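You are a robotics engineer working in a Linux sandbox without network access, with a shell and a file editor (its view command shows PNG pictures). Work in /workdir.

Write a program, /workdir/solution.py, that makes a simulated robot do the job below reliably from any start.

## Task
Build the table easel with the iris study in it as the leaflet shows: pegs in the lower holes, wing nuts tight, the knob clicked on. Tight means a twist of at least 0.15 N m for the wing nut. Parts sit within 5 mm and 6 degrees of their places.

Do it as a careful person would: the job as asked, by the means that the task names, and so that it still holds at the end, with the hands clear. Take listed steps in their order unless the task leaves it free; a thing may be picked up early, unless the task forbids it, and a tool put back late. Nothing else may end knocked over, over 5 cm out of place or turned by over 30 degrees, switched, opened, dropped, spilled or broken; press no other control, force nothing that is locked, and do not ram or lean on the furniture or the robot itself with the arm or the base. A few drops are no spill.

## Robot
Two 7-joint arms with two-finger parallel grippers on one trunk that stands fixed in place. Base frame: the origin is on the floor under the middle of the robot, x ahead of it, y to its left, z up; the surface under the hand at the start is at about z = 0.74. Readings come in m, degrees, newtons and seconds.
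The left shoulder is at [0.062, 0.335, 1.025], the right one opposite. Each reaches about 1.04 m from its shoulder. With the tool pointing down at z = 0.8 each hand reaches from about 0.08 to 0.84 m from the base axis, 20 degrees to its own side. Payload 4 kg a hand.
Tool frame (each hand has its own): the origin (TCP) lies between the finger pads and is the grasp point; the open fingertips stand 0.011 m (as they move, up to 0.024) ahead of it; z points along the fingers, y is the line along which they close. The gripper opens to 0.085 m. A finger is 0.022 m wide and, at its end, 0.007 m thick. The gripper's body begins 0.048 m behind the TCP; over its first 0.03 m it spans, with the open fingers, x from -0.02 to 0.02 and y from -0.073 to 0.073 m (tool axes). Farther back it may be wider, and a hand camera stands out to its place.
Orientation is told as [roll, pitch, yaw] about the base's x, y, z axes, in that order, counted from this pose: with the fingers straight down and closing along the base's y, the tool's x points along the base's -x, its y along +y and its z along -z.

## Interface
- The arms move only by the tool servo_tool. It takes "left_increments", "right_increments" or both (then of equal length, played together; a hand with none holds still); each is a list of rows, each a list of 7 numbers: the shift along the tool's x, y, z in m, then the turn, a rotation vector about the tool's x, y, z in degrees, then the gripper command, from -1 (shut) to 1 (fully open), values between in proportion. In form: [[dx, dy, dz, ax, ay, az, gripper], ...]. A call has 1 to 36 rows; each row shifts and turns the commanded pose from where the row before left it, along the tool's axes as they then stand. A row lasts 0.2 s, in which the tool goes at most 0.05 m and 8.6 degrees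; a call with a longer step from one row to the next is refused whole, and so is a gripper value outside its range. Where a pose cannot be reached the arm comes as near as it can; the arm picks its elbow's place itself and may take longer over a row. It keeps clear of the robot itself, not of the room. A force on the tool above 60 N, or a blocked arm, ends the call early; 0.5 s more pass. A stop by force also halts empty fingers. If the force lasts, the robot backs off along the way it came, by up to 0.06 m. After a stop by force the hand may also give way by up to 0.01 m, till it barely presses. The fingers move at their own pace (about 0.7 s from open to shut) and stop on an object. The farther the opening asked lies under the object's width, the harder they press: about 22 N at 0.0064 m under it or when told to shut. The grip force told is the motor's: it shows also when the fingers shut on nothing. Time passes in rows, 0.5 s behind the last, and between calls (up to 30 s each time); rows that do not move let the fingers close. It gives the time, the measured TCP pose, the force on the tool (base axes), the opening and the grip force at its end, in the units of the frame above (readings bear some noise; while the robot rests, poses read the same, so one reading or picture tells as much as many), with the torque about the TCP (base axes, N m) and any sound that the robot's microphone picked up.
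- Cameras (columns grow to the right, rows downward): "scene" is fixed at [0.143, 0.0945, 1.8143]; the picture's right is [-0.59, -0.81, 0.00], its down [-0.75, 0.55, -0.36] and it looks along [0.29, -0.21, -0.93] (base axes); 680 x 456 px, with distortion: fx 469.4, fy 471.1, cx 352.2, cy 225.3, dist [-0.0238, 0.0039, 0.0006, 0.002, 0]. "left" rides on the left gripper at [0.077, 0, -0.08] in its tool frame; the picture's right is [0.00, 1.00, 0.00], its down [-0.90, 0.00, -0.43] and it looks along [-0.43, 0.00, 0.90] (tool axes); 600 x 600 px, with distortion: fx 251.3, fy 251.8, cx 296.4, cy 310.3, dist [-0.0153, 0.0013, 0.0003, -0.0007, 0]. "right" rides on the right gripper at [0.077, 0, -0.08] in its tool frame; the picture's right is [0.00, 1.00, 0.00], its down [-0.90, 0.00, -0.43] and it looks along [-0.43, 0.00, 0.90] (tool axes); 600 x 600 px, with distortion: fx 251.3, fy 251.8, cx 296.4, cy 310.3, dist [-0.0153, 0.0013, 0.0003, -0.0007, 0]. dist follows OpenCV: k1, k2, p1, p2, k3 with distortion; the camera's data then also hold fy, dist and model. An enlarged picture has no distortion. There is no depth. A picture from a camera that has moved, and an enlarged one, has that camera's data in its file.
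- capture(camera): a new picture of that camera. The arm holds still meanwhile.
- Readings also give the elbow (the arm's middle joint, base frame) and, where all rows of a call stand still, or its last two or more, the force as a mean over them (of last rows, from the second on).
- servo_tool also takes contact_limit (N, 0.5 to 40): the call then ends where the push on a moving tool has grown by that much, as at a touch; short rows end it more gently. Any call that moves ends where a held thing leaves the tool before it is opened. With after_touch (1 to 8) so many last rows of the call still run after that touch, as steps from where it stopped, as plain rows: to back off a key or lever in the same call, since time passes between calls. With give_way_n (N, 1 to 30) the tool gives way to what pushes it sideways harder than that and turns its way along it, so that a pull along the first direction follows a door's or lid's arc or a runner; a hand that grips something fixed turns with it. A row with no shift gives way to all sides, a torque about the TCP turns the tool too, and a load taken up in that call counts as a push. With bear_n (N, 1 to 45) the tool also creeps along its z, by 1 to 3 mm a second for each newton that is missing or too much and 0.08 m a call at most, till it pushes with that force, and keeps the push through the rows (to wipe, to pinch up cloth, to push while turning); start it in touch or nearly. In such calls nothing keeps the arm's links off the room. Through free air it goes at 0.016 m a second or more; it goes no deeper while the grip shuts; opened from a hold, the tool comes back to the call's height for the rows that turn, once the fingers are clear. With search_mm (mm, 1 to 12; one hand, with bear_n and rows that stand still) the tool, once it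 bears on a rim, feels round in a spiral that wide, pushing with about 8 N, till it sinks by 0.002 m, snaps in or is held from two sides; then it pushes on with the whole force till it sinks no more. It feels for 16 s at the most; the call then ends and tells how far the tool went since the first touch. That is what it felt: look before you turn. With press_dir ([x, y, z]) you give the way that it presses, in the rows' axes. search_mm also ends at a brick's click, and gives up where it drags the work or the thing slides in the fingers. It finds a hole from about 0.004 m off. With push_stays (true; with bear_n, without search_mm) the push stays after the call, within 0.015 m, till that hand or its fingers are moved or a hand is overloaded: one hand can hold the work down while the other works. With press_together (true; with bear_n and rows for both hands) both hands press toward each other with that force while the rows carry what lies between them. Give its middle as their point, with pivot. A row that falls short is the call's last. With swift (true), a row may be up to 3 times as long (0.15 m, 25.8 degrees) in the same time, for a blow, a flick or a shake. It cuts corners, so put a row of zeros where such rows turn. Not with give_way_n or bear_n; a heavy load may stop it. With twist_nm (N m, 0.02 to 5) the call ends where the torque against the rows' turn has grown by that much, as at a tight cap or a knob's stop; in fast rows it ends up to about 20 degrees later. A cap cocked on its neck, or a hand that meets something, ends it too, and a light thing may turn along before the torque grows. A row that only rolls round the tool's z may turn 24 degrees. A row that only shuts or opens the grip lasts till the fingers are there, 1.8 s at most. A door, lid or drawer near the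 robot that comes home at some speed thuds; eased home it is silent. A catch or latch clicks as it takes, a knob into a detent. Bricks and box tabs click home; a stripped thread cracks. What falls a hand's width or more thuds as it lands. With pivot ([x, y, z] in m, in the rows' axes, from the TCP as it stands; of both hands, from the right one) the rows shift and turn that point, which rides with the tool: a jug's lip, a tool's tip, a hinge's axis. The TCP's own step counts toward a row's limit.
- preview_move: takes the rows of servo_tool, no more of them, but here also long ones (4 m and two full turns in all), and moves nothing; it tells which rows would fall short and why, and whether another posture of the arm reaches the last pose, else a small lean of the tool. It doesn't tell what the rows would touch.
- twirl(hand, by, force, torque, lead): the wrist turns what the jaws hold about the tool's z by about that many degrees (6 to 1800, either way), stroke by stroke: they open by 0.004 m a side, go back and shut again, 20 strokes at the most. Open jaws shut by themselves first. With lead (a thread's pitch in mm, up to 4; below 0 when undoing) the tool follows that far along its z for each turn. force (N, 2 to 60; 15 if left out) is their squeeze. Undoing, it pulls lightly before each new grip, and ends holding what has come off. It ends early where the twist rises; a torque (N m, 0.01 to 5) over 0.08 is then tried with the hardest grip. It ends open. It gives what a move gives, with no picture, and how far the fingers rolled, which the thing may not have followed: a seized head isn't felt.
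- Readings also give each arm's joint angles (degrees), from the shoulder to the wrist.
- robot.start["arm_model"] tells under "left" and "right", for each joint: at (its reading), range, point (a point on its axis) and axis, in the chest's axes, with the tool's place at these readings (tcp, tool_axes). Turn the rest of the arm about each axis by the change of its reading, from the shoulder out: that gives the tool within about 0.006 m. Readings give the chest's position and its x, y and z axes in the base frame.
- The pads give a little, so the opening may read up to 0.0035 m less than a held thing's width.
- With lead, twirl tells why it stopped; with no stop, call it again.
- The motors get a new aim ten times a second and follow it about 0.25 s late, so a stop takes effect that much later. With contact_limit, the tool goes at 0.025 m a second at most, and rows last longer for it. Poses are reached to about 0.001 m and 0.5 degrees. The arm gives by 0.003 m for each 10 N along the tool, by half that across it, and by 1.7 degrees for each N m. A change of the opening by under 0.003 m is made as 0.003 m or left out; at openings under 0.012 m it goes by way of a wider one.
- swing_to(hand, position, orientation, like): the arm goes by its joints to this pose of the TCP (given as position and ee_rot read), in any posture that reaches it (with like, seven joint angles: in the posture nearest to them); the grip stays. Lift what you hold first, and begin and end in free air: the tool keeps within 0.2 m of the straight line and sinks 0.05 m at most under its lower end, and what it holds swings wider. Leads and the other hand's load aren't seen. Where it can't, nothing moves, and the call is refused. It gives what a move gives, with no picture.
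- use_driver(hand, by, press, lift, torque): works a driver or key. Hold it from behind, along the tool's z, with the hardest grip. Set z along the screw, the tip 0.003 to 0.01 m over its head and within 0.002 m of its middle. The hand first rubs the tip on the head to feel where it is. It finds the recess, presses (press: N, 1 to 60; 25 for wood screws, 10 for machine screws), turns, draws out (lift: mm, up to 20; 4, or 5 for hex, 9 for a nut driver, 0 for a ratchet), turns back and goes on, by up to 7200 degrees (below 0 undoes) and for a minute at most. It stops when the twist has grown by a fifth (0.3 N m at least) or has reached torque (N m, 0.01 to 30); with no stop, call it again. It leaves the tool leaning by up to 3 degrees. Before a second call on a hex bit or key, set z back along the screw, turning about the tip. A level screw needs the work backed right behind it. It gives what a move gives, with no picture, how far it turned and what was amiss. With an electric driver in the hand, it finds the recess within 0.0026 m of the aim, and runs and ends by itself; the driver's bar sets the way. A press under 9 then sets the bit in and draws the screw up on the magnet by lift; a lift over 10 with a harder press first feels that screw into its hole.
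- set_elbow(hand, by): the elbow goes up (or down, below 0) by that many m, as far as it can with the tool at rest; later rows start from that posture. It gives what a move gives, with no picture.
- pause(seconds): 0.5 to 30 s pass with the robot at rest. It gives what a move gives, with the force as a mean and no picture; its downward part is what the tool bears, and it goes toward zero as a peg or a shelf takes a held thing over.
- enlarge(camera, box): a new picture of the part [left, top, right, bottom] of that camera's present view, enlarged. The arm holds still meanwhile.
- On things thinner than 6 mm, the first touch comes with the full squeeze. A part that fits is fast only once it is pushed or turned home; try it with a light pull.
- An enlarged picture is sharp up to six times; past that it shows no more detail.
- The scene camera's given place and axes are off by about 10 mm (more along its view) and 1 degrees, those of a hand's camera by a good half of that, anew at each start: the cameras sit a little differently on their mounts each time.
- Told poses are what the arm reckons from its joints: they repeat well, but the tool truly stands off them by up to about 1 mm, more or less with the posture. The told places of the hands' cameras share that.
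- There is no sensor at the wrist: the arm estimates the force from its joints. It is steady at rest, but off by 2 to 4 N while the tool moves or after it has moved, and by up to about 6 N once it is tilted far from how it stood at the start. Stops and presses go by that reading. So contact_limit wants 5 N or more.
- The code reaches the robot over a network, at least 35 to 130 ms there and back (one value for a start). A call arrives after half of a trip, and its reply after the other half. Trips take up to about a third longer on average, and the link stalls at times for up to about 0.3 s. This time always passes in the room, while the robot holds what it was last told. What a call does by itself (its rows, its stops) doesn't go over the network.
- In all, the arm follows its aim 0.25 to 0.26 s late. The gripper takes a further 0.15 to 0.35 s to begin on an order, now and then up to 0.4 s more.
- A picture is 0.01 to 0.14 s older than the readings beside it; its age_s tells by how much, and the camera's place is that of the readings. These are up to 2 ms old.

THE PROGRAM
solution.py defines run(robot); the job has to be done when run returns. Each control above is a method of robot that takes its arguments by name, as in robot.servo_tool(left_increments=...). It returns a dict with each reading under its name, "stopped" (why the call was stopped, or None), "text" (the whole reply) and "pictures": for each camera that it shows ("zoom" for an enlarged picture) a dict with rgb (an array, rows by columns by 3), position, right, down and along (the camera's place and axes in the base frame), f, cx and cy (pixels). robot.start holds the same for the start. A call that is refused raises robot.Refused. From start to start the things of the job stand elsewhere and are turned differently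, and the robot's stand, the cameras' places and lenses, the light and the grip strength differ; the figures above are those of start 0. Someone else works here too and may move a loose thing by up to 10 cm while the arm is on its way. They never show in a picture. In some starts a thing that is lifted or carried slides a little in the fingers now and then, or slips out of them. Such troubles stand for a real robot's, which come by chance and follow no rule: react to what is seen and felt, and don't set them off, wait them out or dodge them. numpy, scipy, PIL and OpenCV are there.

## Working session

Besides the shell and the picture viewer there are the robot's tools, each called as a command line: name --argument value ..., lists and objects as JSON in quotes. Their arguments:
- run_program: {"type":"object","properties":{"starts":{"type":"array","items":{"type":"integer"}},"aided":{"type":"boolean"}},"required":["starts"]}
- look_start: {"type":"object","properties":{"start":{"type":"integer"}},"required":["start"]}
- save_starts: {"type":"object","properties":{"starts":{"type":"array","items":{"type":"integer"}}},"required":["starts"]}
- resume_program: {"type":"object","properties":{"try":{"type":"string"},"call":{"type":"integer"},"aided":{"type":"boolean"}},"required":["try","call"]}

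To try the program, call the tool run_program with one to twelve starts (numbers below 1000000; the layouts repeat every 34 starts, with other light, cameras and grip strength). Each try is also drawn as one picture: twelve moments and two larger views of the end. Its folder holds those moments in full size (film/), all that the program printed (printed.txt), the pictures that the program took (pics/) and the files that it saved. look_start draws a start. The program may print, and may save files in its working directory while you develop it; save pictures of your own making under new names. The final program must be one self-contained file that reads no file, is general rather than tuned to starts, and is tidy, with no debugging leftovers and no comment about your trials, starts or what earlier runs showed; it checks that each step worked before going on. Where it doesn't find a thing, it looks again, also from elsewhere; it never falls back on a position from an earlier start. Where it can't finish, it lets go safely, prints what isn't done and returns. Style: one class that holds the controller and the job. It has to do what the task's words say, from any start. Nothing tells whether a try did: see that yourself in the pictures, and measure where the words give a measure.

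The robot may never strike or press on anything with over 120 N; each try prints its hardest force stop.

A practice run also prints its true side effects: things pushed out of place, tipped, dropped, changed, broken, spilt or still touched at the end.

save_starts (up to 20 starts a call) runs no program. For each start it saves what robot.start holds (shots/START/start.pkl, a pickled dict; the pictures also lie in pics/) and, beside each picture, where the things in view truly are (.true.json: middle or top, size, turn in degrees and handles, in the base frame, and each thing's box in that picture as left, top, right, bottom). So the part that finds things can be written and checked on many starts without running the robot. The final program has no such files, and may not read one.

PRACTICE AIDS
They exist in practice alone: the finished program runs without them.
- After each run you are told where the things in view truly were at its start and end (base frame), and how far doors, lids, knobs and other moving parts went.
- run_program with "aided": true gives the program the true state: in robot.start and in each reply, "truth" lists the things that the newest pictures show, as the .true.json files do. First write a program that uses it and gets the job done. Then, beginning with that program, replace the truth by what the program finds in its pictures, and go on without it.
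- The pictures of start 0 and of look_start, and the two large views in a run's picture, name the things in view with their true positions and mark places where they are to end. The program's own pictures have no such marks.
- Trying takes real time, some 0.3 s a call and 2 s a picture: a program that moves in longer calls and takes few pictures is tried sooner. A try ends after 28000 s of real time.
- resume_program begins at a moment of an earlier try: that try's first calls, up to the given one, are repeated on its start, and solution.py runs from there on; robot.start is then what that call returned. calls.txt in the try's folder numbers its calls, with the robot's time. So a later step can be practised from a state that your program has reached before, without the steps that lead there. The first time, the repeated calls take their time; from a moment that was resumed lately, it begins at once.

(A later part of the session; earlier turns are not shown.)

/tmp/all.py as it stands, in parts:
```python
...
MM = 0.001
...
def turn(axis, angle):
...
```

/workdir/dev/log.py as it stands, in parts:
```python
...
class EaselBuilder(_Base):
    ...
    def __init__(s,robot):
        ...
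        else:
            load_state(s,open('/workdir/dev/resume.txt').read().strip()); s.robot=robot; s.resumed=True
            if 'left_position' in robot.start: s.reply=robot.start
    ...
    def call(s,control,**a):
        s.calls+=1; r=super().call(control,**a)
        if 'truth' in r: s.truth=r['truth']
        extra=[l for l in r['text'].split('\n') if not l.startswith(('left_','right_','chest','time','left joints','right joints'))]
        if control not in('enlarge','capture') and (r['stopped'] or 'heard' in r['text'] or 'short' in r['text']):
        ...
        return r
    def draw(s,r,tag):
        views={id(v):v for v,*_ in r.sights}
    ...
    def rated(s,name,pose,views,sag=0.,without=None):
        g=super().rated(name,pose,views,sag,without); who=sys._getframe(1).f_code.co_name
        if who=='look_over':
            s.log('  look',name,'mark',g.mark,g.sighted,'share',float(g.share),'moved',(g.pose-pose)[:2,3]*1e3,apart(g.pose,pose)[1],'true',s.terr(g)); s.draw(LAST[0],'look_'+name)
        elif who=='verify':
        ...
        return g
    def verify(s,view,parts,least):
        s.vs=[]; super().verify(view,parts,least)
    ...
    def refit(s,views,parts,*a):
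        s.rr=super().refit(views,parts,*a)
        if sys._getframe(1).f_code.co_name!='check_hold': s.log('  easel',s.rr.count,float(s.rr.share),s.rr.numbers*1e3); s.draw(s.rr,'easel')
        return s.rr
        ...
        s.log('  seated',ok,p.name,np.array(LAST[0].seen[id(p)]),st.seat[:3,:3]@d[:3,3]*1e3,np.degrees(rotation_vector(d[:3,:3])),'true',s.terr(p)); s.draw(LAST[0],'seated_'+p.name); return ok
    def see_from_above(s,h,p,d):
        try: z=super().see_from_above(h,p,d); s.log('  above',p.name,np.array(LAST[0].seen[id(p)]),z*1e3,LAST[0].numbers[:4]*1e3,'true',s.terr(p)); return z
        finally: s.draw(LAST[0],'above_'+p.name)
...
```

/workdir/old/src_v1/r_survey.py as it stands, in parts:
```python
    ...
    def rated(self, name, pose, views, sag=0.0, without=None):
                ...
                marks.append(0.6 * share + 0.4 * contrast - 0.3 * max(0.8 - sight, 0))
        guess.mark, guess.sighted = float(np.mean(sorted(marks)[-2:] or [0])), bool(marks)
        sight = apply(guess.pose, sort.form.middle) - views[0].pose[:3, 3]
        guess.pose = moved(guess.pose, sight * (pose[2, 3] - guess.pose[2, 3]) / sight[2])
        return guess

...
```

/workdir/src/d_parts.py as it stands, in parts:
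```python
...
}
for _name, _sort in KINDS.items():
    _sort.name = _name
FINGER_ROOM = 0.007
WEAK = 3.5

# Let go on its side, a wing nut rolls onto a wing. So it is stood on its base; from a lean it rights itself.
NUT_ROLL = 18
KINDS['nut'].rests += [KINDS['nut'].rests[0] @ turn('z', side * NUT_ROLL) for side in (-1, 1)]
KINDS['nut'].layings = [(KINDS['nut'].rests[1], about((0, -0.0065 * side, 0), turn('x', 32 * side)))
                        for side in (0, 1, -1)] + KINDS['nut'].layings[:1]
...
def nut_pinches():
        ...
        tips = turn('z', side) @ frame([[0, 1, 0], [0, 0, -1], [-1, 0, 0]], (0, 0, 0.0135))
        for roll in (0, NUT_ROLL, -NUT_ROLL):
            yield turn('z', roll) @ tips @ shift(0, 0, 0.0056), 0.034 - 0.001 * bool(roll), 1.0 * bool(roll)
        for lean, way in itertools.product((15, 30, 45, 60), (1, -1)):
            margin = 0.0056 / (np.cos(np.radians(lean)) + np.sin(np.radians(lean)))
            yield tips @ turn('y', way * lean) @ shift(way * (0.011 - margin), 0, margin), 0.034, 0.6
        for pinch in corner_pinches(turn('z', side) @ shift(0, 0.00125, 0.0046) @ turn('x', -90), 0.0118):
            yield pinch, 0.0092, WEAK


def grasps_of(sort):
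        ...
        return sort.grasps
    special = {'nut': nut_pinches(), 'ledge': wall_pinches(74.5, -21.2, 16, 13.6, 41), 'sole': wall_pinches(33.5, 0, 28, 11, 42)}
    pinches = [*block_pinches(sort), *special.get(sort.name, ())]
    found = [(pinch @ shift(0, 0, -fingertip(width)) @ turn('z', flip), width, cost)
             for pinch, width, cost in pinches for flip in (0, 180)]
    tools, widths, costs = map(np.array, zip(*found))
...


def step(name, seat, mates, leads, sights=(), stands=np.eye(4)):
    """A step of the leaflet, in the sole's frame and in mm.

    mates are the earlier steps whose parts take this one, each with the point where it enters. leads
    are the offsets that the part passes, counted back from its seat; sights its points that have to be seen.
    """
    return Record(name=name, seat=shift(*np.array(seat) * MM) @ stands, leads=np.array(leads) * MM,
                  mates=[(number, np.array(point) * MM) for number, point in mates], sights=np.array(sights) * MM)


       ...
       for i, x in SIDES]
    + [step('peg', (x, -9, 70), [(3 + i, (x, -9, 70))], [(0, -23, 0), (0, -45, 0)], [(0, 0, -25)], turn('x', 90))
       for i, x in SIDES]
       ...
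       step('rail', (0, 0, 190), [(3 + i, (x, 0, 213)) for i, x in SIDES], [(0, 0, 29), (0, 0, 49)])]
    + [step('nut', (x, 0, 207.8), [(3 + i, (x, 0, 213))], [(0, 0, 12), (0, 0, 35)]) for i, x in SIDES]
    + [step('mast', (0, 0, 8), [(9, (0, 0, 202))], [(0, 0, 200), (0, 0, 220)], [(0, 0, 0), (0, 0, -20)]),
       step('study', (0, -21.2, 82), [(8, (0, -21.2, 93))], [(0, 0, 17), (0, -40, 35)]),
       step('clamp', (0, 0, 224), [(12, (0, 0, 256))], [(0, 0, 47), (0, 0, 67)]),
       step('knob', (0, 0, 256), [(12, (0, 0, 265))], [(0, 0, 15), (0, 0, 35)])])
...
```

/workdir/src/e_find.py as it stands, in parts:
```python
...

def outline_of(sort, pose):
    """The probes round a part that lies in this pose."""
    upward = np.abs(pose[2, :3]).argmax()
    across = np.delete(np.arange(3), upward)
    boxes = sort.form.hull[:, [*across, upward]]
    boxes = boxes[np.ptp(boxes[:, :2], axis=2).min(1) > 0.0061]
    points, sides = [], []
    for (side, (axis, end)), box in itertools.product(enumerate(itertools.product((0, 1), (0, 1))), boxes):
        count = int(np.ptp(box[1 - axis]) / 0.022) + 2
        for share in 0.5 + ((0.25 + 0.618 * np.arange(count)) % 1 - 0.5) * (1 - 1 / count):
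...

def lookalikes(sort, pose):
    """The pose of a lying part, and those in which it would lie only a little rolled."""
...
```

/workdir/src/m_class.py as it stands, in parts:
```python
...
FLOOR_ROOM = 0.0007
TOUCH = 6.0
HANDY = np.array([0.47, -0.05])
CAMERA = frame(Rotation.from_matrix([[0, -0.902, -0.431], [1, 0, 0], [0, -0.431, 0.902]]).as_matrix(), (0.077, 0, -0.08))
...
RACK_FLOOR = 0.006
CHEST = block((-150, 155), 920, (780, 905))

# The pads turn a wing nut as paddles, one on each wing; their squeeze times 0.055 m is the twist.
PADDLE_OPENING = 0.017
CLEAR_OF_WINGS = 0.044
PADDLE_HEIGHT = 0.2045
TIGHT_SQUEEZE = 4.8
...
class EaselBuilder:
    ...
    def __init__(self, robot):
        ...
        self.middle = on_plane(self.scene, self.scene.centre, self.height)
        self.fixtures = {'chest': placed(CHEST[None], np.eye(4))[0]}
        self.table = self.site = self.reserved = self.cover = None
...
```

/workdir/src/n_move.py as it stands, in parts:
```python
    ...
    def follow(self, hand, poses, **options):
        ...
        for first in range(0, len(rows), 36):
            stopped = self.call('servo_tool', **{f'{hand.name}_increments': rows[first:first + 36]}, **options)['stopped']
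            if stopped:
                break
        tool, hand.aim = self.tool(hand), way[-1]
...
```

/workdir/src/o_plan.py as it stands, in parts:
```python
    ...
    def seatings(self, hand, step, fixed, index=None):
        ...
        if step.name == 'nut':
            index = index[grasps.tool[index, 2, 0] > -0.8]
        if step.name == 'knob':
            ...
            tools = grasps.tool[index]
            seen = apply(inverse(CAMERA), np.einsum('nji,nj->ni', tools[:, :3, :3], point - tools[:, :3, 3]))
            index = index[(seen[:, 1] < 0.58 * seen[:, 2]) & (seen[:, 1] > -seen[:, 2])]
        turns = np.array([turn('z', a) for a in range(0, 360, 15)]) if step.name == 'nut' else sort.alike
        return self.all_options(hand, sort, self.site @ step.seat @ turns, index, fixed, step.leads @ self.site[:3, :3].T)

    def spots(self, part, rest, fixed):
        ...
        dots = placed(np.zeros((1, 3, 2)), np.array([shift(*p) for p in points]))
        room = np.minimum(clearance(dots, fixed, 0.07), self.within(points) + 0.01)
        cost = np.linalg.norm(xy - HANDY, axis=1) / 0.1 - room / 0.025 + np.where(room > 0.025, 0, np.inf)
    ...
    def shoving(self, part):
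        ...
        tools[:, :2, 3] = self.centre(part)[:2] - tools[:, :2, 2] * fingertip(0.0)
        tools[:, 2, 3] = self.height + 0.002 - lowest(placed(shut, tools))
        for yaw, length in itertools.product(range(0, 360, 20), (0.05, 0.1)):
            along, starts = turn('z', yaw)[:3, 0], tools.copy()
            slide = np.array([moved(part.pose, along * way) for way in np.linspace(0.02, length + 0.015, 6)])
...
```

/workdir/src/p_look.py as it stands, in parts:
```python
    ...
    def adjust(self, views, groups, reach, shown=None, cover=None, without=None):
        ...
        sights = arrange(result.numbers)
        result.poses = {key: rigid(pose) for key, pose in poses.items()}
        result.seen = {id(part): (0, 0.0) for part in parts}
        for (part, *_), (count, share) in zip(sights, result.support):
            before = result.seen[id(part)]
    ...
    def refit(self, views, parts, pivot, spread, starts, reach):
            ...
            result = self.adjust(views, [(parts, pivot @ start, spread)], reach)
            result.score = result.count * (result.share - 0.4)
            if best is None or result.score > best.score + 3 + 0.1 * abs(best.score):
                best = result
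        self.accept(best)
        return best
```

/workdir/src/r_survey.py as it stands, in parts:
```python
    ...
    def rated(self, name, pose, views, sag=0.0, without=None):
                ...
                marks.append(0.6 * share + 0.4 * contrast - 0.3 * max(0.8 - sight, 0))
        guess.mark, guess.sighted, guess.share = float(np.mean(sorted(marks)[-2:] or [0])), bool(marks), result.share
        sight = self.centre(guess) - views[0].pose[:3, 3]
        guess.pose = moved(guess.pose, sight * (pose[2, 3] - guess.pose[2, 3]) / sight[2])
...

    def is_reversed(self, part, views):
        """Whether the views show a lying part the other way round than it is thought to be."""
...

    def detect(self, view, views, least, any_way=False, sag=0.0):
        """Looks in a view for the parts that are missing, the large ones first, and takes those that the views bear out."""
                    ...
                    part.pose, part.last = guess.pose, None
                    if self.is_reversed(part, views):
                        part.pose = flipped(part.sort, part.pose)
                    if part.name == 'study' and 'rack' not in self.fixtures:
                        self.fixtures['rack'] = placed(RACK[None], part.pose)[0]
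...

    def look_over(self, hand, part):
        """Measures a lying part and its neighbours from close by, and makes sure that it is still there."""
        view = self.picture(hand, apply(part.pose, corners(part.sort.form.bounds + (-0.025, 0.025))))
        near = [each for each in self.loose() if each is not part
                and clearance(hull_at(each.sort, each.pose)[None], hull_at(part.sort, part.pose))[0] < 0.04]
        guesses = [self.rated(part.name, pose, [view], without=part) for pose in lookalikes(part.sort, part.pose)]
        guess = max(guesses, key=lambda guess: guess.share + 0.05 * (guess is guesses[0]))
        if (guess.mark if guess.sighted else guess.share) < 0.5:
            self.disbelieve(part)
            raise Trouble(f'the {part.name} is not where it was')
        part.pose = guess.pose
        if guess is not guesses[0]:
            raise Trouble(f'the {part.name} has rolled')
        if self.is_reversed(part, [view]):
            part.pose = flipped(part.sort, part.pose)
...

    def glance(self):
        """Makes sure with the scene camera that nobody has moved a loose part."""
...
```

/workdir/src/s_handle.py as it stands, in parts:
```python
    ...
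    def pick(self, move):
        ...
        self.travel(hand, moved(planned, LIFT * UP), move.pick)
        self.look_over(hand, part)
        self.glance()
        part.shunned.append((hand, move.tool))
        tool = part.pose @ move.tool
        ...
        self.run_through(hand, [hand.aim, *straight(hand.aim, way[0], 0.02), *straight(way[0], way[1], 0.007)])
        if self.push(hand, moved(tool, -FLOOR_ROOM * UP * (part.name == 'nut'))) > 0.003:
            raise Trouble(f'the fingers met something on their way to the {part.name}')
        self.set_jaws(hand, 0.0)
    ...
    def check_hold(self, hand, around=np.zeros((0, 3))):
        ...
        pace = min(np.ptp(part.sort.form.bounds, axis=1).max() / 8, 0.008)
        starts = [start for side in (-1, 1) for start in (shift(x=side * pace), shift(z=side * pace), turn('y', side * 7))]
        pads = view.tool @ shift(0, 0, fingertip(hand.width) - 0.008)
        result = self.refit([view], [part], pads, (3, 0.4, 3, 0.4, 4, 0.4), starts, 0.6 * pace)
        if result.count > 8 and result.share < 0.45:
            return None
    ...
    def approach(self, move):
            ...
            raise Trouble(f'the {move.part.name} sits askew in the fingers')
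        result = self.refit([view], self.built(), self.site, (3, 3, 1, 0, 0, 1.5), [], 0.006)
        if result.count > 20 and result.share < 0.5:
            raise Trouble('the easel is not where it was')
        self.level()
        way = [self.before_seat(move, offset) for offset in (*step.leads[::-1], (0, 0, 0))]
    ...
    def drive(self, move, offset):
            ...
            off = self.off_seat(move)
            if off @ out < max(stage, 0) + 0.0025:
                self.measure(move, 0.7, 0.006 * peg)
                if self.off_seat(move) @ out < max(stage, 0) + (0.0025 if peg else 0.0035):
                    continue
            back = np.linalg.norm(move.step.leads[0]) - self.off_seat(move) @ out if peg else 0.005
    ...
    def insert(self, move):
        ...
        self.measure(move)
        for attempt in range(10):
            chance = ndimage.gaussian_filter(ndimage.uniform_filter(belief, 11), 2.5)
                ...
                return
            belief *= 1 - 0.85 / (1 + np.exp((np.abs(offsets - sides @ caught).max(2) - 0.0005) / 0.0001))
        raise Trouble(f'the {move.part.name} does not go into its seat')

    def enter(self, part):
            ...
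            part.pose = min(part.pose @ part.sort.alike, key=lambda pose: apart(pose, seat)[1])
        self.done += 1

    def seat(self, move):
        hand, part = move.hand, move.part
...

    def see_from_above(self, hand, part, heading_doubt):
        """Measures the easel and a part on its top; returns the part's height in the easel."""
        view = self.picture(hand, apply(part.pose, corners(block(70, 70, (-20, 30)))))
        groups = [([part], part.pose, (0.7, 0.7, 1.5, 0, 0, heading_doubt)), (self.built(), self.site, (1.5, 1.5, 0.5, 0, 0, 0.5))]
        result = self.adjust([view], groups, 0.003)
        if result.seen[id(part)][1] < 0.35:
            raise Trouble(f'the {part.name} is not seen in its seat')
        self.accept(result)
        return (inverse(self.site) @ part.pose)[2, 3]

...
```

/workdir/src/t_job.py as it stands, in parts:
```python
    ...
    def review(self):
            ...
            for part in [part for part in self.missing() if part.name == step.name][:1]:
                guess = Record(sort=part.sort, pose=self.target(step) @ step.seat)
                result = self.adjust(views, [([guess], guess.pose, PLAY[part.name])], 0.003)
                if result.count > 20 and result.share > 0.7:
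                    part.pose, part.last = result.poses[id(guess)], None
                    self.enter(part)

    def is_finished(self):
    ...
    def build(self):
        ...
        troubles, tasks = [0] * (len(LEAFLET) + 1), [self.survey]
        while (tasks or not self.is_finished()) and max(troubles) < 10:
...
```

View /tmp/m.png

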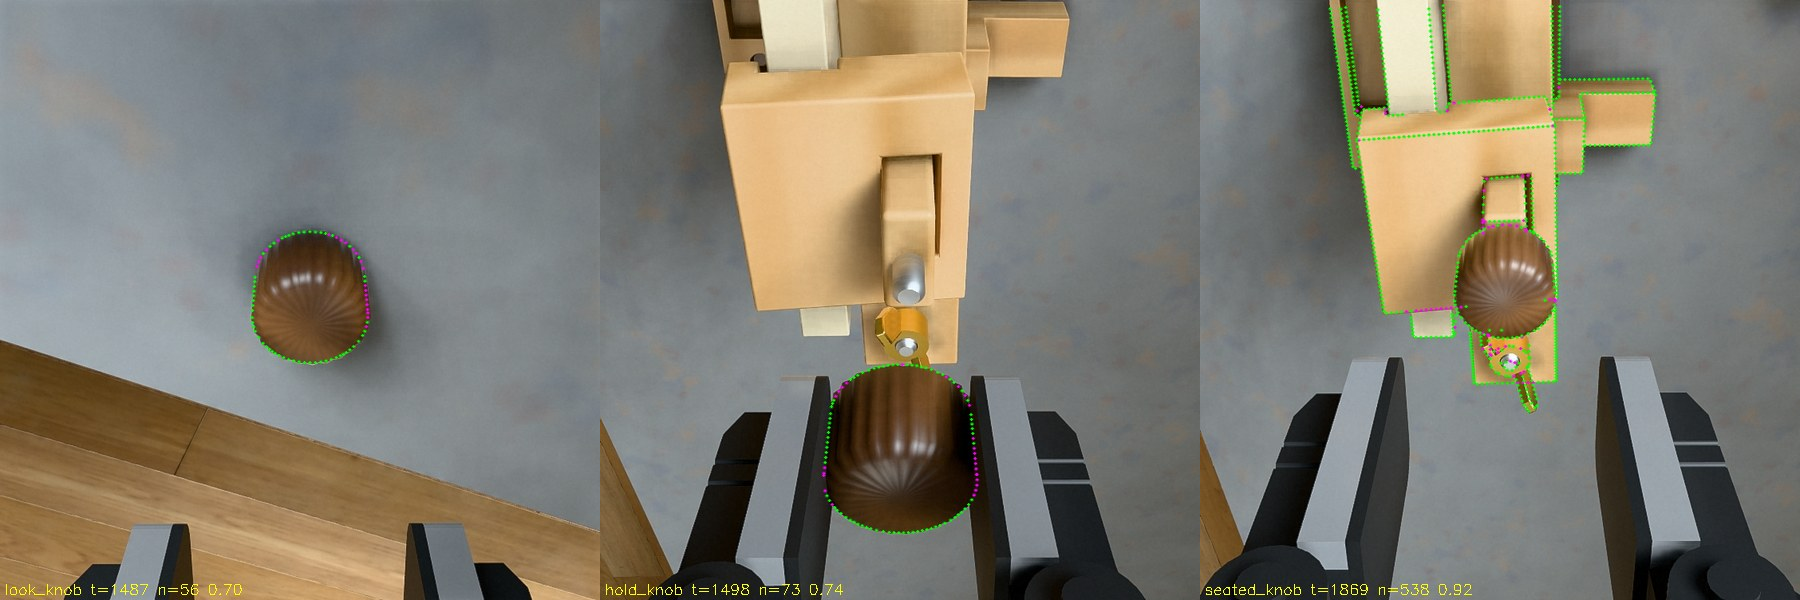

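```bash
cd /workdir; cat dev/sub.py; cat > /tmp/e.py <<'E'
import sys; sys.path.insert(0,'/workdir/dev')
from sub import *
D='src/d_parts.py'
sub(D,"""NUT_ROLL = 18
KINDS['nut'].rests += [KINDS['nut'].rests[0] @ turn('z', side * NUT_ROLL) for side in (-1, 1)]
""","""NUT_ROLL, NUT_PITCH = 18, 31
KINDS['nut'].rests += [KINDS['nut'].rests[0] @ motion for motion in (
    turn('z', NUT_ROLL), turn('z', -NUT_ROLL), about((0, -0.0065, 0.00915), turn('x', NUT_PITCH)))]
""")
sub(D,"# Let go on its side, a wing nut rolls onto a wing. So it is stood on its base; from a lean it rights itself.",
"# Let go on its side, a wing nut rolls onto one wing or tips onto both. From a lean it rights itself on its base.")
sub(D,"""        for roll in (0, NUT_ROLL, -NUT_ROLL):
            yield turn('z', roll) @ tips @ shift(0, 0, 0.0056), 0.034 - 0.001 * bool(roll), 1.0 * bool(roll)
        for lean, way in itertools.product((15, 30, 45, 60), (1, -1)):
            margin = 0.0056 / (np.cos(np.radians(lean)) + np.sin(np.radians(lean)))
            yield tips @ turn('y', way * lean) @ shift(way * (0.011 - margin), 0, margin), 0.034, 0.6
""","""        for roll in (NUT_ROLL, -NUT_ROLL):
            yield turn('z', roll) @ tips @ shift(0, 0, 0.0056), 0.033, 1.0
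        for (pitch, depth, cost), lean in itertools.product(((0, 0.0056, 0), (NUT_PITCH, 0.0024, 1.5)), range(-60, 61, 15)):
            margin = depth / (np.cos(np.radians(lean)) + abs(np.sin(np.radians(lean))))
            yield (tips @ turn('y', lean - pitch) @ shift(np.sign(lean) * (0.011 - margin), 0, margin), 0.034,
                   cost + 0.6 * bool(lean))
""")
sub(D,"def step(name, seat, mates, leads, sights=(), stands=np.eye(4)):","def step(name, seat, mates, leads, sights=(), stands=np.eye(4), slack=5.0):")
sub(D,"""    are the offsets that the part passes, counted back from its seat; sights its points that have to be seen.
""","""    are the offsets that the part passes, counted back from its seat; sights its points that have to be seen.
    Within the slack of its seat, nothing is left that the part could catch on.
""")
sub(D,"leads=np.array(leads) * MM,\n","leads=np.array(leads) * MM, slack=slack * MM,\n")
sub(D,"[(0, 0, -25)], turn('x', 90))","[(0, 0, -25)], turn('x', 90), 2.5)")
sub(D,"[(0, 0, 12), (0, 0, 35)]) for","[(0, 0, 12), (0, 0, 35)], slack=2.6) for")
sub(D,"[(0, 0, 47), (0, 0, 67)])","[(0, 0, 47), (0, 0, 67)], slack=2.6)")
sub(D,"""for _name, _sort in KINDS.items():
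    _sort.name = _name
""","")
sub(D,"""    special = {'nut': nut_pinches(), 'ledge': wall_pinches(74.5, -21.2, 16, 13.6, 41), 'sole': wall_pinches(33.5, 0, 28, 11, 42)}
    pinches = [*block_pinches(sort), *special.get(sort.name, ())]
""","""    special = {'nut': nut_pinches(), 'ledge': wall_pinches(74.5, -21.2, 16, 13.6, 41),
               'sole': wall_pinches(33.5, 0, 28, 11, 42)}
    pinches = [*block_pinches(sort), *(pinch for name in special if KINDS[name] is sort for pinch in special[name])]
""")
O='src/o_plan.py'
sub(O,"index = index[grasps.tool[index, 2, 0] > -0.8]","index = index[grasps.width[index] < 0.02]")
sub(O,"""            seen = apply(inverse(CAMERA), np.einsum('nji,nj->ni', tools[:, :3, :3], point - tools[:, :3, 3]))
            index = index[(seen[:, 1] < 0.58 * seen[:, 2]) & (seen[:, 1] > -seen[:, 2])]
""","""            seen = apply(inverse(CAMERA), np.einsum('nji,nj->ni', tools[:, :3, :3], point - tools[:, :3, 3]))
            beside = np.linalg.norm((tools @ CAMERA)[:, :2, 3], axis=1) > 0.045
            index = index[(seen[:, 1] < 0.58 * seen[:, 2]) & (seen[:, 1] > -seen[:, 2]) & beside]
""")
sub(O,"room = np.minimum(clearance(dots, fixed, 0.07), self.within(points) + 0.01)","room = np.minimum(clearance(dots, fixed, 0.07), self.within(points) - 0.03)")
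sub(O,"""        tools[:, 2, 3] = self.height + 0.002 - lowest(placed(shut, tools))
""","""        tools[:, 2, 3] = self.height + 0.002 - lowest(placed(shut, tools))
        tools = tools[lowest(placed(shut[:4], tools)) < self.height + 0.004]
""")
sub('src/e_find.py',open('src/e_find.py').read().split("def lookalikes")[1].split("\n\n\n")[0],'''(sort, pose):
    """The pose of a lying part, and the others with much the same outline: rolled, turned over or end for end."""
    rests, poses = sorted(sort.rests, key=lambda rest: -rest[2, :3] @ pose[2, :3]), []
    for rest in rests:
        facing, other = rest[2, :3] @ rests[0][2, :3], pose @ inverse(rests[0]) @ rest
        for each in [other] * bool(facing > 0.75) if sort.small else [other, flipped(sort, other)] * bool(abs(facing) > 0.75):
            if all(apart(each @ alike, known)[1] > 10 for known in poses for alike in sort.alike):
                poses.append(each)
    return poses''')
R='src/r_survey.py'
sub(R,"""        guess.mark, guess.sighted, guess.share = float(np.mean(sorted(marks)[-2:] or [0])), bool(marks), result.share
""","""        guess.mark, guess.sighted = float(np.mean(sorted(marks)[-2:] or [0])), bool(marks)
        guess.share, guess.score = result.share, result.score
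""")
s=open(R).read(); a=s.index("    def is_reversed"); b=s.index("    def detect")
s=s[:a]+'''    def likeliest(self, part, views, sag=0.0):
        """Of the ways in which a part may lie within its outline, the one that the views bear out best."""
        guesses = [self.rated(part.name, pose, views, sag, part) for pose in lookalikes(part.sort, part.pose)]
        for guess in guesses:
            if part.name == 'study':
                guess.score = 10 * sum(painted(view, guess.pose) for view in views)
            elif guess.pose[2, :3] @ part.sort.rests[0][2, :3] < -0.9:
                guess.score -= 0.2 * abs(guess.score)
            guess.expected = guess is guesses[0]
        return max(guesses, key=lambda guess: guess.score + guess.expected * (2 + 0.02 * abs(guess.score)))

'''+s[b:]
open(R,'w').write(s)
sub(R,"""                    if self.is_reversed(part, views):
                        part.pose = flipped(part.sort, part.pose)
""","""                    part.pose = self.likeliest(part, views, sag).pose
""")
s=open(R).read(); a=s.index("    def look_over"); b=s.index("    def glance")
s=s[:a]+'''    def look_over(self, hand, part):
        """Measures a lying part and its neighbours from close by; tells whether it lies the way it was thought to."""
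        view = self.picture(hand, apply(part.pose, corners(part.sort.form.bounds + (-0.025, 0.025))))
        near = [each for each in self.loose() if each is not part
                and clearance(hull_at(each.sort, each.pose)[None], hull_at(part.sort, part.pose))[0] < 0.04]
        guess = self.likeliest(part, [view])
        if (guess.mark if guess.sighted else guess.share) < 0.5:
            self.disbelieve(part)
            raise Trouble(f'the {part.name} is not where it was')
        part.pose = guess.pose
        self.verify(view, near, 0.35)
        return guess.expected

'''+s[b:]
open(R,'w').write(s)
P='src/p_look.py'
sub(P,"""            result.score = result.count * (result.share - 0.4)
""","")
sub(P,"""        result.poses = {key: rigid(pose) for key, pose in poses.items()}
""","""        result.poses = {key: rigid(pose) for key, pose in poses.items()}
        result.score = result.count * (result.share - 0.4)
""")
sub(P,"""        self.accept(best)
        return best
""","""        self.accept(best)
        return best

    def find_easel(self, view, point):
        \"\"\"Fits the easel to a view; it may have been shoved a little, or turned about a point.\"\"\"
        starts = [start for side in (-1, 1) for start in (shift(x=0.005 * side), shift(y=0.005 * side), turn('z', 3 * side))]
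        result = self.refit([view], self.built(), frame(self.site[:3, :3], point), (3, 3, 1, 0, 0, 2), starts, 0.005)
        if result.count > 40 and result.share < 0.4:
            raise Trouble('the easel is not where it was')
""")
H='src/s_handle.py'
sub(H,"""        self.look_over(hand, part)
        self.glance()
""","""        if not self.look_over(hand, part):
            raise Trouble(f'the {part.name} lies otherwise than it seemed')
        self.glance()
""")
sub(H,"""        if self.push(hand, moved(tool, -FLOOR_ROOM * UP * (part.name == 'nut'))) > 0.003:
""","""        graze = GRAZE * (part.name == 'nut' and move.width > 0.02)
        if self.push(hand, moved(tool, -graze * UP)) > 0.003 + graze:
""")
sub(H,"""        starts = [start for side in (-1, 1) for start in (shift(x=side * pace), shift(z=side * pace), turn('y', side * 7))]
        pads = view.tool @ shift(0, 0, fingertip(hand.width) - 0.008)
        result = self.refit([view], [part], pads, (3, 0.4, 3, 0.4, 4, 0.4), starts, 0.6 * pace)
""","""        tips = (-26, -13, 13, 26) if part.name == 'nut' else (-7, 7)
        starts = [shift(*way * pace) for way in np.array([(1, 0, 0), (-1, 0, 0), (0, 0, 1), (0, 0, -1)])]
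        pads = view.tool @ shift(0, 0, fingertip(hand.width) - 0.008)
        pivot = frame(pads[:3, :3], self.centre(part)) if part.sort.small else pads
        result = self.refit([view], [part], pivot, (3, 0.4, 3, 0.4, 4, 0.4),
                            starts + [turn('y', angle) for angle in tips], 0.6 * pace)
""")
sub(H,"""        result = self.refit([view], self.built(), self.site, (3, 3, 1, 0, 0, 1.5), [], 0.006)
        if result.count > 20 and result.share < 0.5:
            raise Trouble('the easel is not where it was')
""","""        self.find_easel(view, self.site[:3, 3])
""")
sub(H,"""            if off @ out < max(stage, 0) + 0.0025:
                self.measure(move, 0.7, 0.006 * peg)
                if self.off_seat(move) @ out < max(stage, 0) + (0.0025 if peg else 0.0035):
""","""            if off @ out < max(stage, 0) + move.step.slack:
                self.measure(move, 0.7, 0.006 * peg)
                if self.off_seat(move) @ out < max(stage, 0) + move.step.slack + 0.001 * (not peg):
""")
sub(H,"""        for attempt in range(10):""","""        for attempt in range(12):""")
sub(H,"""            belief *= 1 - 0.85 / (1 + np.exp((np.abs(offsets - sides @ caught).max(2) - 0.0005) / 0.0001))
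""","""            for place, weight in ((caught, 0.8), (offset, 0.35)):
                fits = 1 / (1 + np.exp((np.abs(offsets - sides @ place) - 0.0005) / 0.0001))
                if step.name != 'foot':
                    belief *= 1 - weight * fits.prod(2)
                elif caught @ out > NOTCH_CATCH:
                    belief *= 1 - weight * fits[..., 0]
                else:
                    belief *= 1 - weight * (1 - fits[..., 0] * (1 - fits[..., 1]))
""")
sub(H,"""        self.done += 1

""","""        if part.name not in ('nut', 'peg'):
            part.pose = moved(part.pose, (seat[2, 3] - part.pose[2, 3]) * UP)
        self.done += 1

""")
sub(H,"""        groups = [([part], part.pose, (0.7, 0.7, 1.5, 0, 0, heading_doubt)), (self.built(), self.site, (1.5, 1.5, 0.5, 0, 0, 0.5))]
        result = self.adjust([view], groups, 0.003)
        if result.seen[id(part)][1] < 0.35:
            raise Trouble(f'the {part.name} is not seen in its seat')
        self.accept(result)
""","""        self.find_easel(view, part.pose[:3, 3])
        starts = [turn('z', angle) for angle in (-30, -15, 15, 30) if part.name == 'nut']
        if self.refit([view], [part], part.pose, (0.7, 0.7, 1.5, 0, 0, 8), starts, 0.002).share < 0.35:
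            raise Trouble(f'the {part.name} is not seen in its seat')
""")
s=open(H).read()
import re
s=s.replace("def see_from_above(self, hand, part, heading_doubt)","def see_from_above(self, hand, part)")
s=re.sub(r"see_from_above\(hand, (nut|knob), \d+\)",r"see_from_above(hand, \1)",s)
open(H,'w').write(s)
M='src/m_class.py'
sub(M,"TOUCH = 6.0\n","GRAZE = 0.0025\nTOUCH = 6.0\n")
sub(M,"CHEST = block((-150, 155), 920, (780, 905))\n","CHEST = block((-150, 155), 920, (780, 905))\nPOLE = block(80, 80, (905, 1900))\n\n# A foot that catches above this height is off along the sole; one that catches below it, across the sole.\nNOTCH_CATCH = 0.0142\n")
sub(M,"self.fixtures = {'chest': placed(CHEST[None], np.eye(4))[0]}","""head = block(140, 140, 140) + self.scene.told[:3, 3, None]
        self.fixtures = {'robot': placed(np.array([CHEST, POLE, head]), np.eye(4))[0]}""")
N='src/n_move.py'
sub(N,"""            stopped = self.call('servo_tool', **{f'{hand.name}_increments': rows[first:first + 36]}, **options)['stopped']
            if stopped:
""","""            reply = self.call('servo_tool', **{f'{hand.name}_increments': rows[first:first + 36]}, **options)
            stopped = reply['stopped']
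            if not stopped and 'out of reach' in reply['text'] and apart(self.tool(hand), way[first:first + 37][-1])[0] > 0.01:
                stopped = 'its way is out of reach'
            if stopped:
""")
J='src/t_job.py'
sub(J,"""                guess = Record(sort=part.sort, pose=self.target(step) @ step.seat)
                result = self.adjust(views, [([guess], guess.pose, PLAY[part.name])], 0.003)
                if result.count > 20 and result.share > 0.7:
                    part.pose, part.last = result.poses[id(guess)], None
                    self.enter(part)
""","""                part.pose = self.target(step) @ step.seat
                starts = [turn('z', angle) for angle in range(15, 180, 15) if part.name == 'nut']
                result = self.refit(views, [part], part.pose, PLAY[part.name], starts, 0.003)
                if result.count > 20 and result.share > 0.65:
                    part.last = None
                    self.enter(part)
                else:
                    part.pose = None
""")
sub(J,"max(troubles) < 10","max(troubles) < 15")
L='dev/log.py'
sub(L,"if who=='look_over':","if sys._getframe(3).f_code.co_name=='look_over' or sys._getframe(2).f_code.co_name=='look_over' and who!='verify':")
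sub(L,"s.log('  look',name,'mark',g.mark,g.sighted,'share',float(g.share),'moved',(g.pose-pose)[:2,3]*1e3,apart(g.pose,pose)[1],'true',s.terr(g)); s.draw(LAST[0],'look_'+name)","g.fit=LAST[0]; g.was=pose; s.gs.append(g)")
sub(L,"    def verify(s,view","""    def likeliest(s,p,views,sag=0.):
        s.gs=[]; g=super().likeliest(p,views,sag)
        if s.gs: s.log('  look',p.name,'mark',g.mark,g.sighted,'share',float(g.share),'scores',[round(x.score) for x in s.gs],'up',g.pose[2,:3],'moved',(g.pose-g.was)[:2,3]*1e3,apart(g.pose,g.was)[1],'true',s.terr(g)); s.draw(g.fit,'look_'+p.name)
        return g
    def verify(s,view""")
sub(L,"""    def see_from_above(s,h,p,d):
        try: z=super().see_from_above(h,p,d)""","""    def see_from_above(s,h,p):
        try: z=super().see_from_above(h,p)""")
sub(L,"if sys._getframe(1).f_code.co_name!='check_hold':","if sys._getframe(1).f_code.co_name not in('check_hold','see_from_above'):")
sub(L,"        if 'truth' in r: s.truth=r['truth']\n","        if 'truth' in r: s.truth=r['truth']; s.watch()\n")
sub(L,"    def draw(s,r,tag):","""    def watch(s):
        if s.site is None or s.done<6: return
        s.pegs=getattr(s,'pegs',{})
        for k in s.truth:
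            if k['name'] in('ledge peg','picture ledge'):
                c=apply(inverse(s.site),k['centre'])*1e3; key=k['name'],k['name']=='ledge peg' and c[0]>0
                v=np.r_[c,(k['yaw']-heading(s.site[:3,0])+90)%180-90,k['tilt']]
                if 55<c[2]<90 and abs(c[1])<30 and (key not in s.pegs or abs(v[2]-s.pegs[key][2])>.9 or abs(v[3:]-s.pegs[key][3:]).max()>2.5):
                    s.pegs[key]=v; s.log('    TRUE',k['name'],v.round(1))
    def draw(s,r,tag):""")
E
python3 /tmp/e.py && grep -n "sort\.name\|\.name" src/d_parts.py dev/oracle.py dev/aid.py | head -20; cat dev/oracle.py
```

```text
def sub(f,a,b,n=1):
    f='/workdir/'+f; s=open(f).read(); assert s.count(a)>=1,(f,a[:80]); s=s.replace(a,b) if n==0 else s.replace(a,b,n); open(f,'w').write(s)
def method(f,name,new):
    """replaces a def (method or function) by new text"""
    import re
    f='/workdir/'+f; s=open(f).read()
    m=re.search(r'^( *)(@staticmethod\n *)?def '+name+r'\(',s,re.M); assert m,name
    ind=len(m.group(1)); rest=s[m.end():]
    e=re.search(r'\n\n+(?= {0,%d}\S)'%ind,rest); end=m.end()+(e.start()+1 if e else len(rest))
    s=s[:m.start()]+new.strip('\n')+'\n'+s[end:]; open(f,'w').write(s)
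dev/oracle.py:19:            s.short+=1; print('      !! short',h,tdesc(P[-1]),np.round(s.r[h+'_joint angles']),[f.name for f in traceback.extract_stack()[-7:-3]])
dev/oracle.py:42:            i=next((i for i,t in enumerate(T) if t.name==p.name),None)
dev/oracle.py:43:            if i is None: print('NO TRUTH',p.name); raise SystemExit
dev/oracle.py:57:        s.log.append(f"{m.part.name}{'' if m.step else '>'}:{m.hand.name[0]}{m.cost:.1f}")
dev/oracle.py:58:        if s.verbose: print(f'   t={s.robot.t:.0f}',m.part.name,m.hand.name,'seat' if m.step else 'stage',round(m.cost,2),tdesc(m.part.pose@m.tool),'|',tdesc(m.goal@m.tool),'cpu',round(time.time()-s.t0,1))
dev/oracle.py:61:        s.log.append(f"{m.part.name}~:{m.hand.name[0]}{m.cost:.1f}")
dev/oracle.py:62:        if s.verbose: print('   shove',m.part.name,m.hand.name,m.cost,tdesc(m.way[1]),tdesc(m.way[2]),'cpu',round(time.time()-s.t0,1))
dev/oracle.py:65:        s.robot.wh=h.name; s.robot.width=s.m.width if o==0 and sys._getframe(1).f_code.co_name=='pick' else 0
exec(open('/workdir/dev/load.py').read())
import traceback
class Kin(FakeRobot):
    def __init__(s,n):
        super().__init__(n); s.r={k:v for k,v in s.start.items() if k!='pictures'}; s.r['text']=''; s.r['stopped']=None
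        s.arm={h:make_arm(s.start['arm_model'][h],np.array(s.start['chest position'])) for h in('left','right')}
        s.T={h:pose_from_reading(s.r[h+'_position'],s.r[h+'_ee_rot']) for h in s.arm}; s.width=0; s.rolled=0; s.t=0; s.swings=0; s.short=0; s.calls=0
    def out(s,h):
        s.r[h+'_position']=s.T[h][:3,3].tolist(); s.r[h+'_ee_rot']=angles_of(s.T[h]); s.r['time']=s.t; s.calls+=1; return dict(s.r)
    def servo_tool(s,**a):
        h='left' if 'left_increments' in a else 'right'; rows=a[h+'_increments']; P=[]; assert 0<len(rows)<=36
        for r in rows:
            assert np.linalg.norm(r[:3])<=.05 and np.linalg.norm(r[3:6])<=(24 if not any(r[:5]) else 8.6) and abs(r[6])<=1,r
            s.T[h]=s.T[h]@nudge([*r[:3],*np.radians(r[3:6])]); P.append(s.T[h]); s.t+=max(.2,np.linalg.norm(r[:3])/.025*('contact_limit' in a))
        s.t+=.7
        if not any(any(r[:5]) for r in rows): p=[np.array(s.r[h+'_joint angles'])+np.eye(7)[6]*s.arm[h].signs[6]*sum(r[5] for r in rows)]
        else: p=track(s.arm[h],np.array(s.r[h+'_joint angles']),P)
        if p is None:
            s.short+=1; print('      !! short',h,tdesc(P[-1]),np.round(s.r[h+'_joint angles']),[f.name for f in traceback.extract_stack()[-7:-3]])
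            Q=postures(s.arm[h],P[-1][None])[0]; c=np.abs(np.nan_to_num(Q,nan=999)-s.r[h+'_joint angles']).max(1); q=Q[c.argmin()] if c.min()<500 else np.array(s.r[h+'_joint angles'])
        else: q=p[-1]
        s.r[h+'_joint angles']=q.tolist(); o=(rows[-1][6]+1)/2*.085
        s.r[h+'_opening']=max(o,s.width if h==s.wh else 0)
        if abs(o-.017)<1e-6 and rows[0][5]>0: s.rolled+=sum(r[5] for r in rows)
        s.r[h+'_gripper_force']=max(0,(s.rolled-2000)/10)
        s.r['text']='heard: snap' if o==0 and not s.width else ''
        return s.out(h)
    wh=None
    def swing_to(s,hand,position,orientation,like):
        s.T[hand]=pose_from_reading(position,orientation); s.r[hand+'_joint angles']=like; s.t+=5; s.swings+=1; return s.out(hand)
class Oracle(EaselBuilder):
    verbose=True
    def survey(s):
        T=true_parts(s.n)
        s.fixtures['unseen'] = placed(block((250, 1500), 3000, (0, 940))[None], np.eye(4))[0]
        for h in s.hands: h.rest=s.resting_place(h)
        s.scene.blockers=[(CHEST[None],np.eye(4),0.)]+[b for h in s.hands for b in as_blockers(s.arm_boxes(h),-.008)]
        ok=s.read_room(s.scene)
        for h in s.hands: s.park(h)
        del s.fixtures['unseen']
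        for p in s.parts:
            i=next((i for i,t in enumerate(T) if t.name==p.name),None)
            if i is None: print('NO TRUTH',p.name); raise SystemExit
            p.pose=T.pop(i).pose; p.last=None
        s.fixtures['rack']=placed(RACK[None],s.parts[13].pose)[0]
    def picture(s,hand,points=None,margin=12): s.robot.t+=.2; return Record(tool=s.tool(hand) if hand else None,hand=hand)
    def look_over(s,h,p): pass
    def glance(s): pass
    def check_hold(s,h,around=None): return Record()
    def refit(s,*a): return Record(count=100,share=1)
    def measure(s,m,*a): s.meas+=1
    def is_seated(s,v): return True
    def see_from_above(s,h,p,d): return .202
    def review(s): s.unsure=False
    meas=0
    def pick(s,m):
        s.log.append(f"{m.part.name}{'' if m.step else '>'}:{m.hand.name[0]}{m.cost:.1f}")
        if s.verbose: print(f'   t={s.robot.t:.0f}',m.part.name,m.hand.name,'seat' if m.step else 'stage',round(m.cost,2),tdesc(m.part.pose@m.tool),'|',tdesc(m.goal@m.tool),'cpu',round(time.time()-s.t0,1))
        s.robot.width=0; s.m=m; super().pick(m)
    def shove(s,m):
        s.log.append(f"{m.part.name}~:{m.hand.name[0]}{m.cost:.1f}")
        if s.verbose: print('   shove',m.part.name,m.hand.name,m.cost,tdesc(m.way[1]),tdesc(m.way[2]),'cpu',round(time.time()-s.t0,1))
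        super().shove(m); m.part.pose=m.goal; m.part.last=None
    def set_jaws(s,h,o):
        s.robot.wh=h.name; s.robot.width=s.m.width if o==0 and sys._getframe(1).f_code.co_name=='pick' else 0
        super().set_jaws(h,o)
    def tighten(s,n): s.robot.rolled=0; super().tighten(n); s.robot.rolled=0
    def peek(s,m):
        k=np.linalg.eigvalsh(s.insight(m,m.hand.aim)); n=s.meas; super().peek(m); s.log[-1]+='*'*(s.meas-n)
        if s.verbose: print('        insight',k.round(1).ravel(),'peeks',s.meas-n)
    def rehearse(s,b):
        r=super().rehearse(b)
        if s.verbose: print('      site',s.site[:2,3],round(heading(s.site[:3,0])),round(r[0],1),'budget',round(b,1))
        return r
if __name__=='__main__':
    for n in map(int,sys.argv[1].split(',')):
        s=Oracle(Kin(n)); s.n=n; s.t0=time.time(); s.log=[]; s.verbose=len(sys.argv)>2
        try: s.build(); s.finish()
        except SystemExit: continue
        print(f'== {n} site {s.site[:2,3].round(2)} {heading(s.site[:3,0]):.0f} t={s.robot.t:.0f} calls={s.robot.calls} swings={s.robot.swings} short={s.robot.short} cpu={time.time()-s.t0:.0f}',' '.join(s.log),flush=True)
```

```bash
cd /workdir && ls && cat build.sh && wc -l src/* dev/*.py
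```

```text
build.sh
dev
old
pics
runs
shots
solution.py
src
start0
#!/bin/bash
# usage: build.sh [dev files...]
cd /workdir; cat src/[a-z]_*.py "$@" > solution.py; python3 -c "import ast;ast.parse(open('/workdir/solution.py').read())"; wc -l solution.py
   194 src/a_geom.py
   203 src/b_arm.py
   184 src/c_vision.py
   202 src/d_parts.py
   185 src/e_find.py
    91 src/m_class.py
   186 src/n_move.py
   391 src/o_plan.py
    95 src/p_look.py
   101 src/q_calib.py
   226 src/r_survey.py
   400 src/s_handle.py
   119 src/t_job.py
    51 dev/aid.py
    61 dev/base.py
    13 dev/census.py
     9 dev/crop.py
    22 dev/dbg1.py
    20 dev/dbg2.py
    50 dev/exp1.py
    13 dev/exp2.py
   184 dev/lab.py
     7 dev/load.py
   120 dev/log.py
    29 dev/measure.py
    71 dev/measure2.py
     9 dev/mont.py
    80 dev/oracle.py
    28 dev/plotlay.py
    27 dev/shapes_p.py
    10 dev/sub.py
    30 dev/t1.py
    22 dev/t2.py
    24 dev/t_arm.py
     7 dev/truth.py
  3464 total
```

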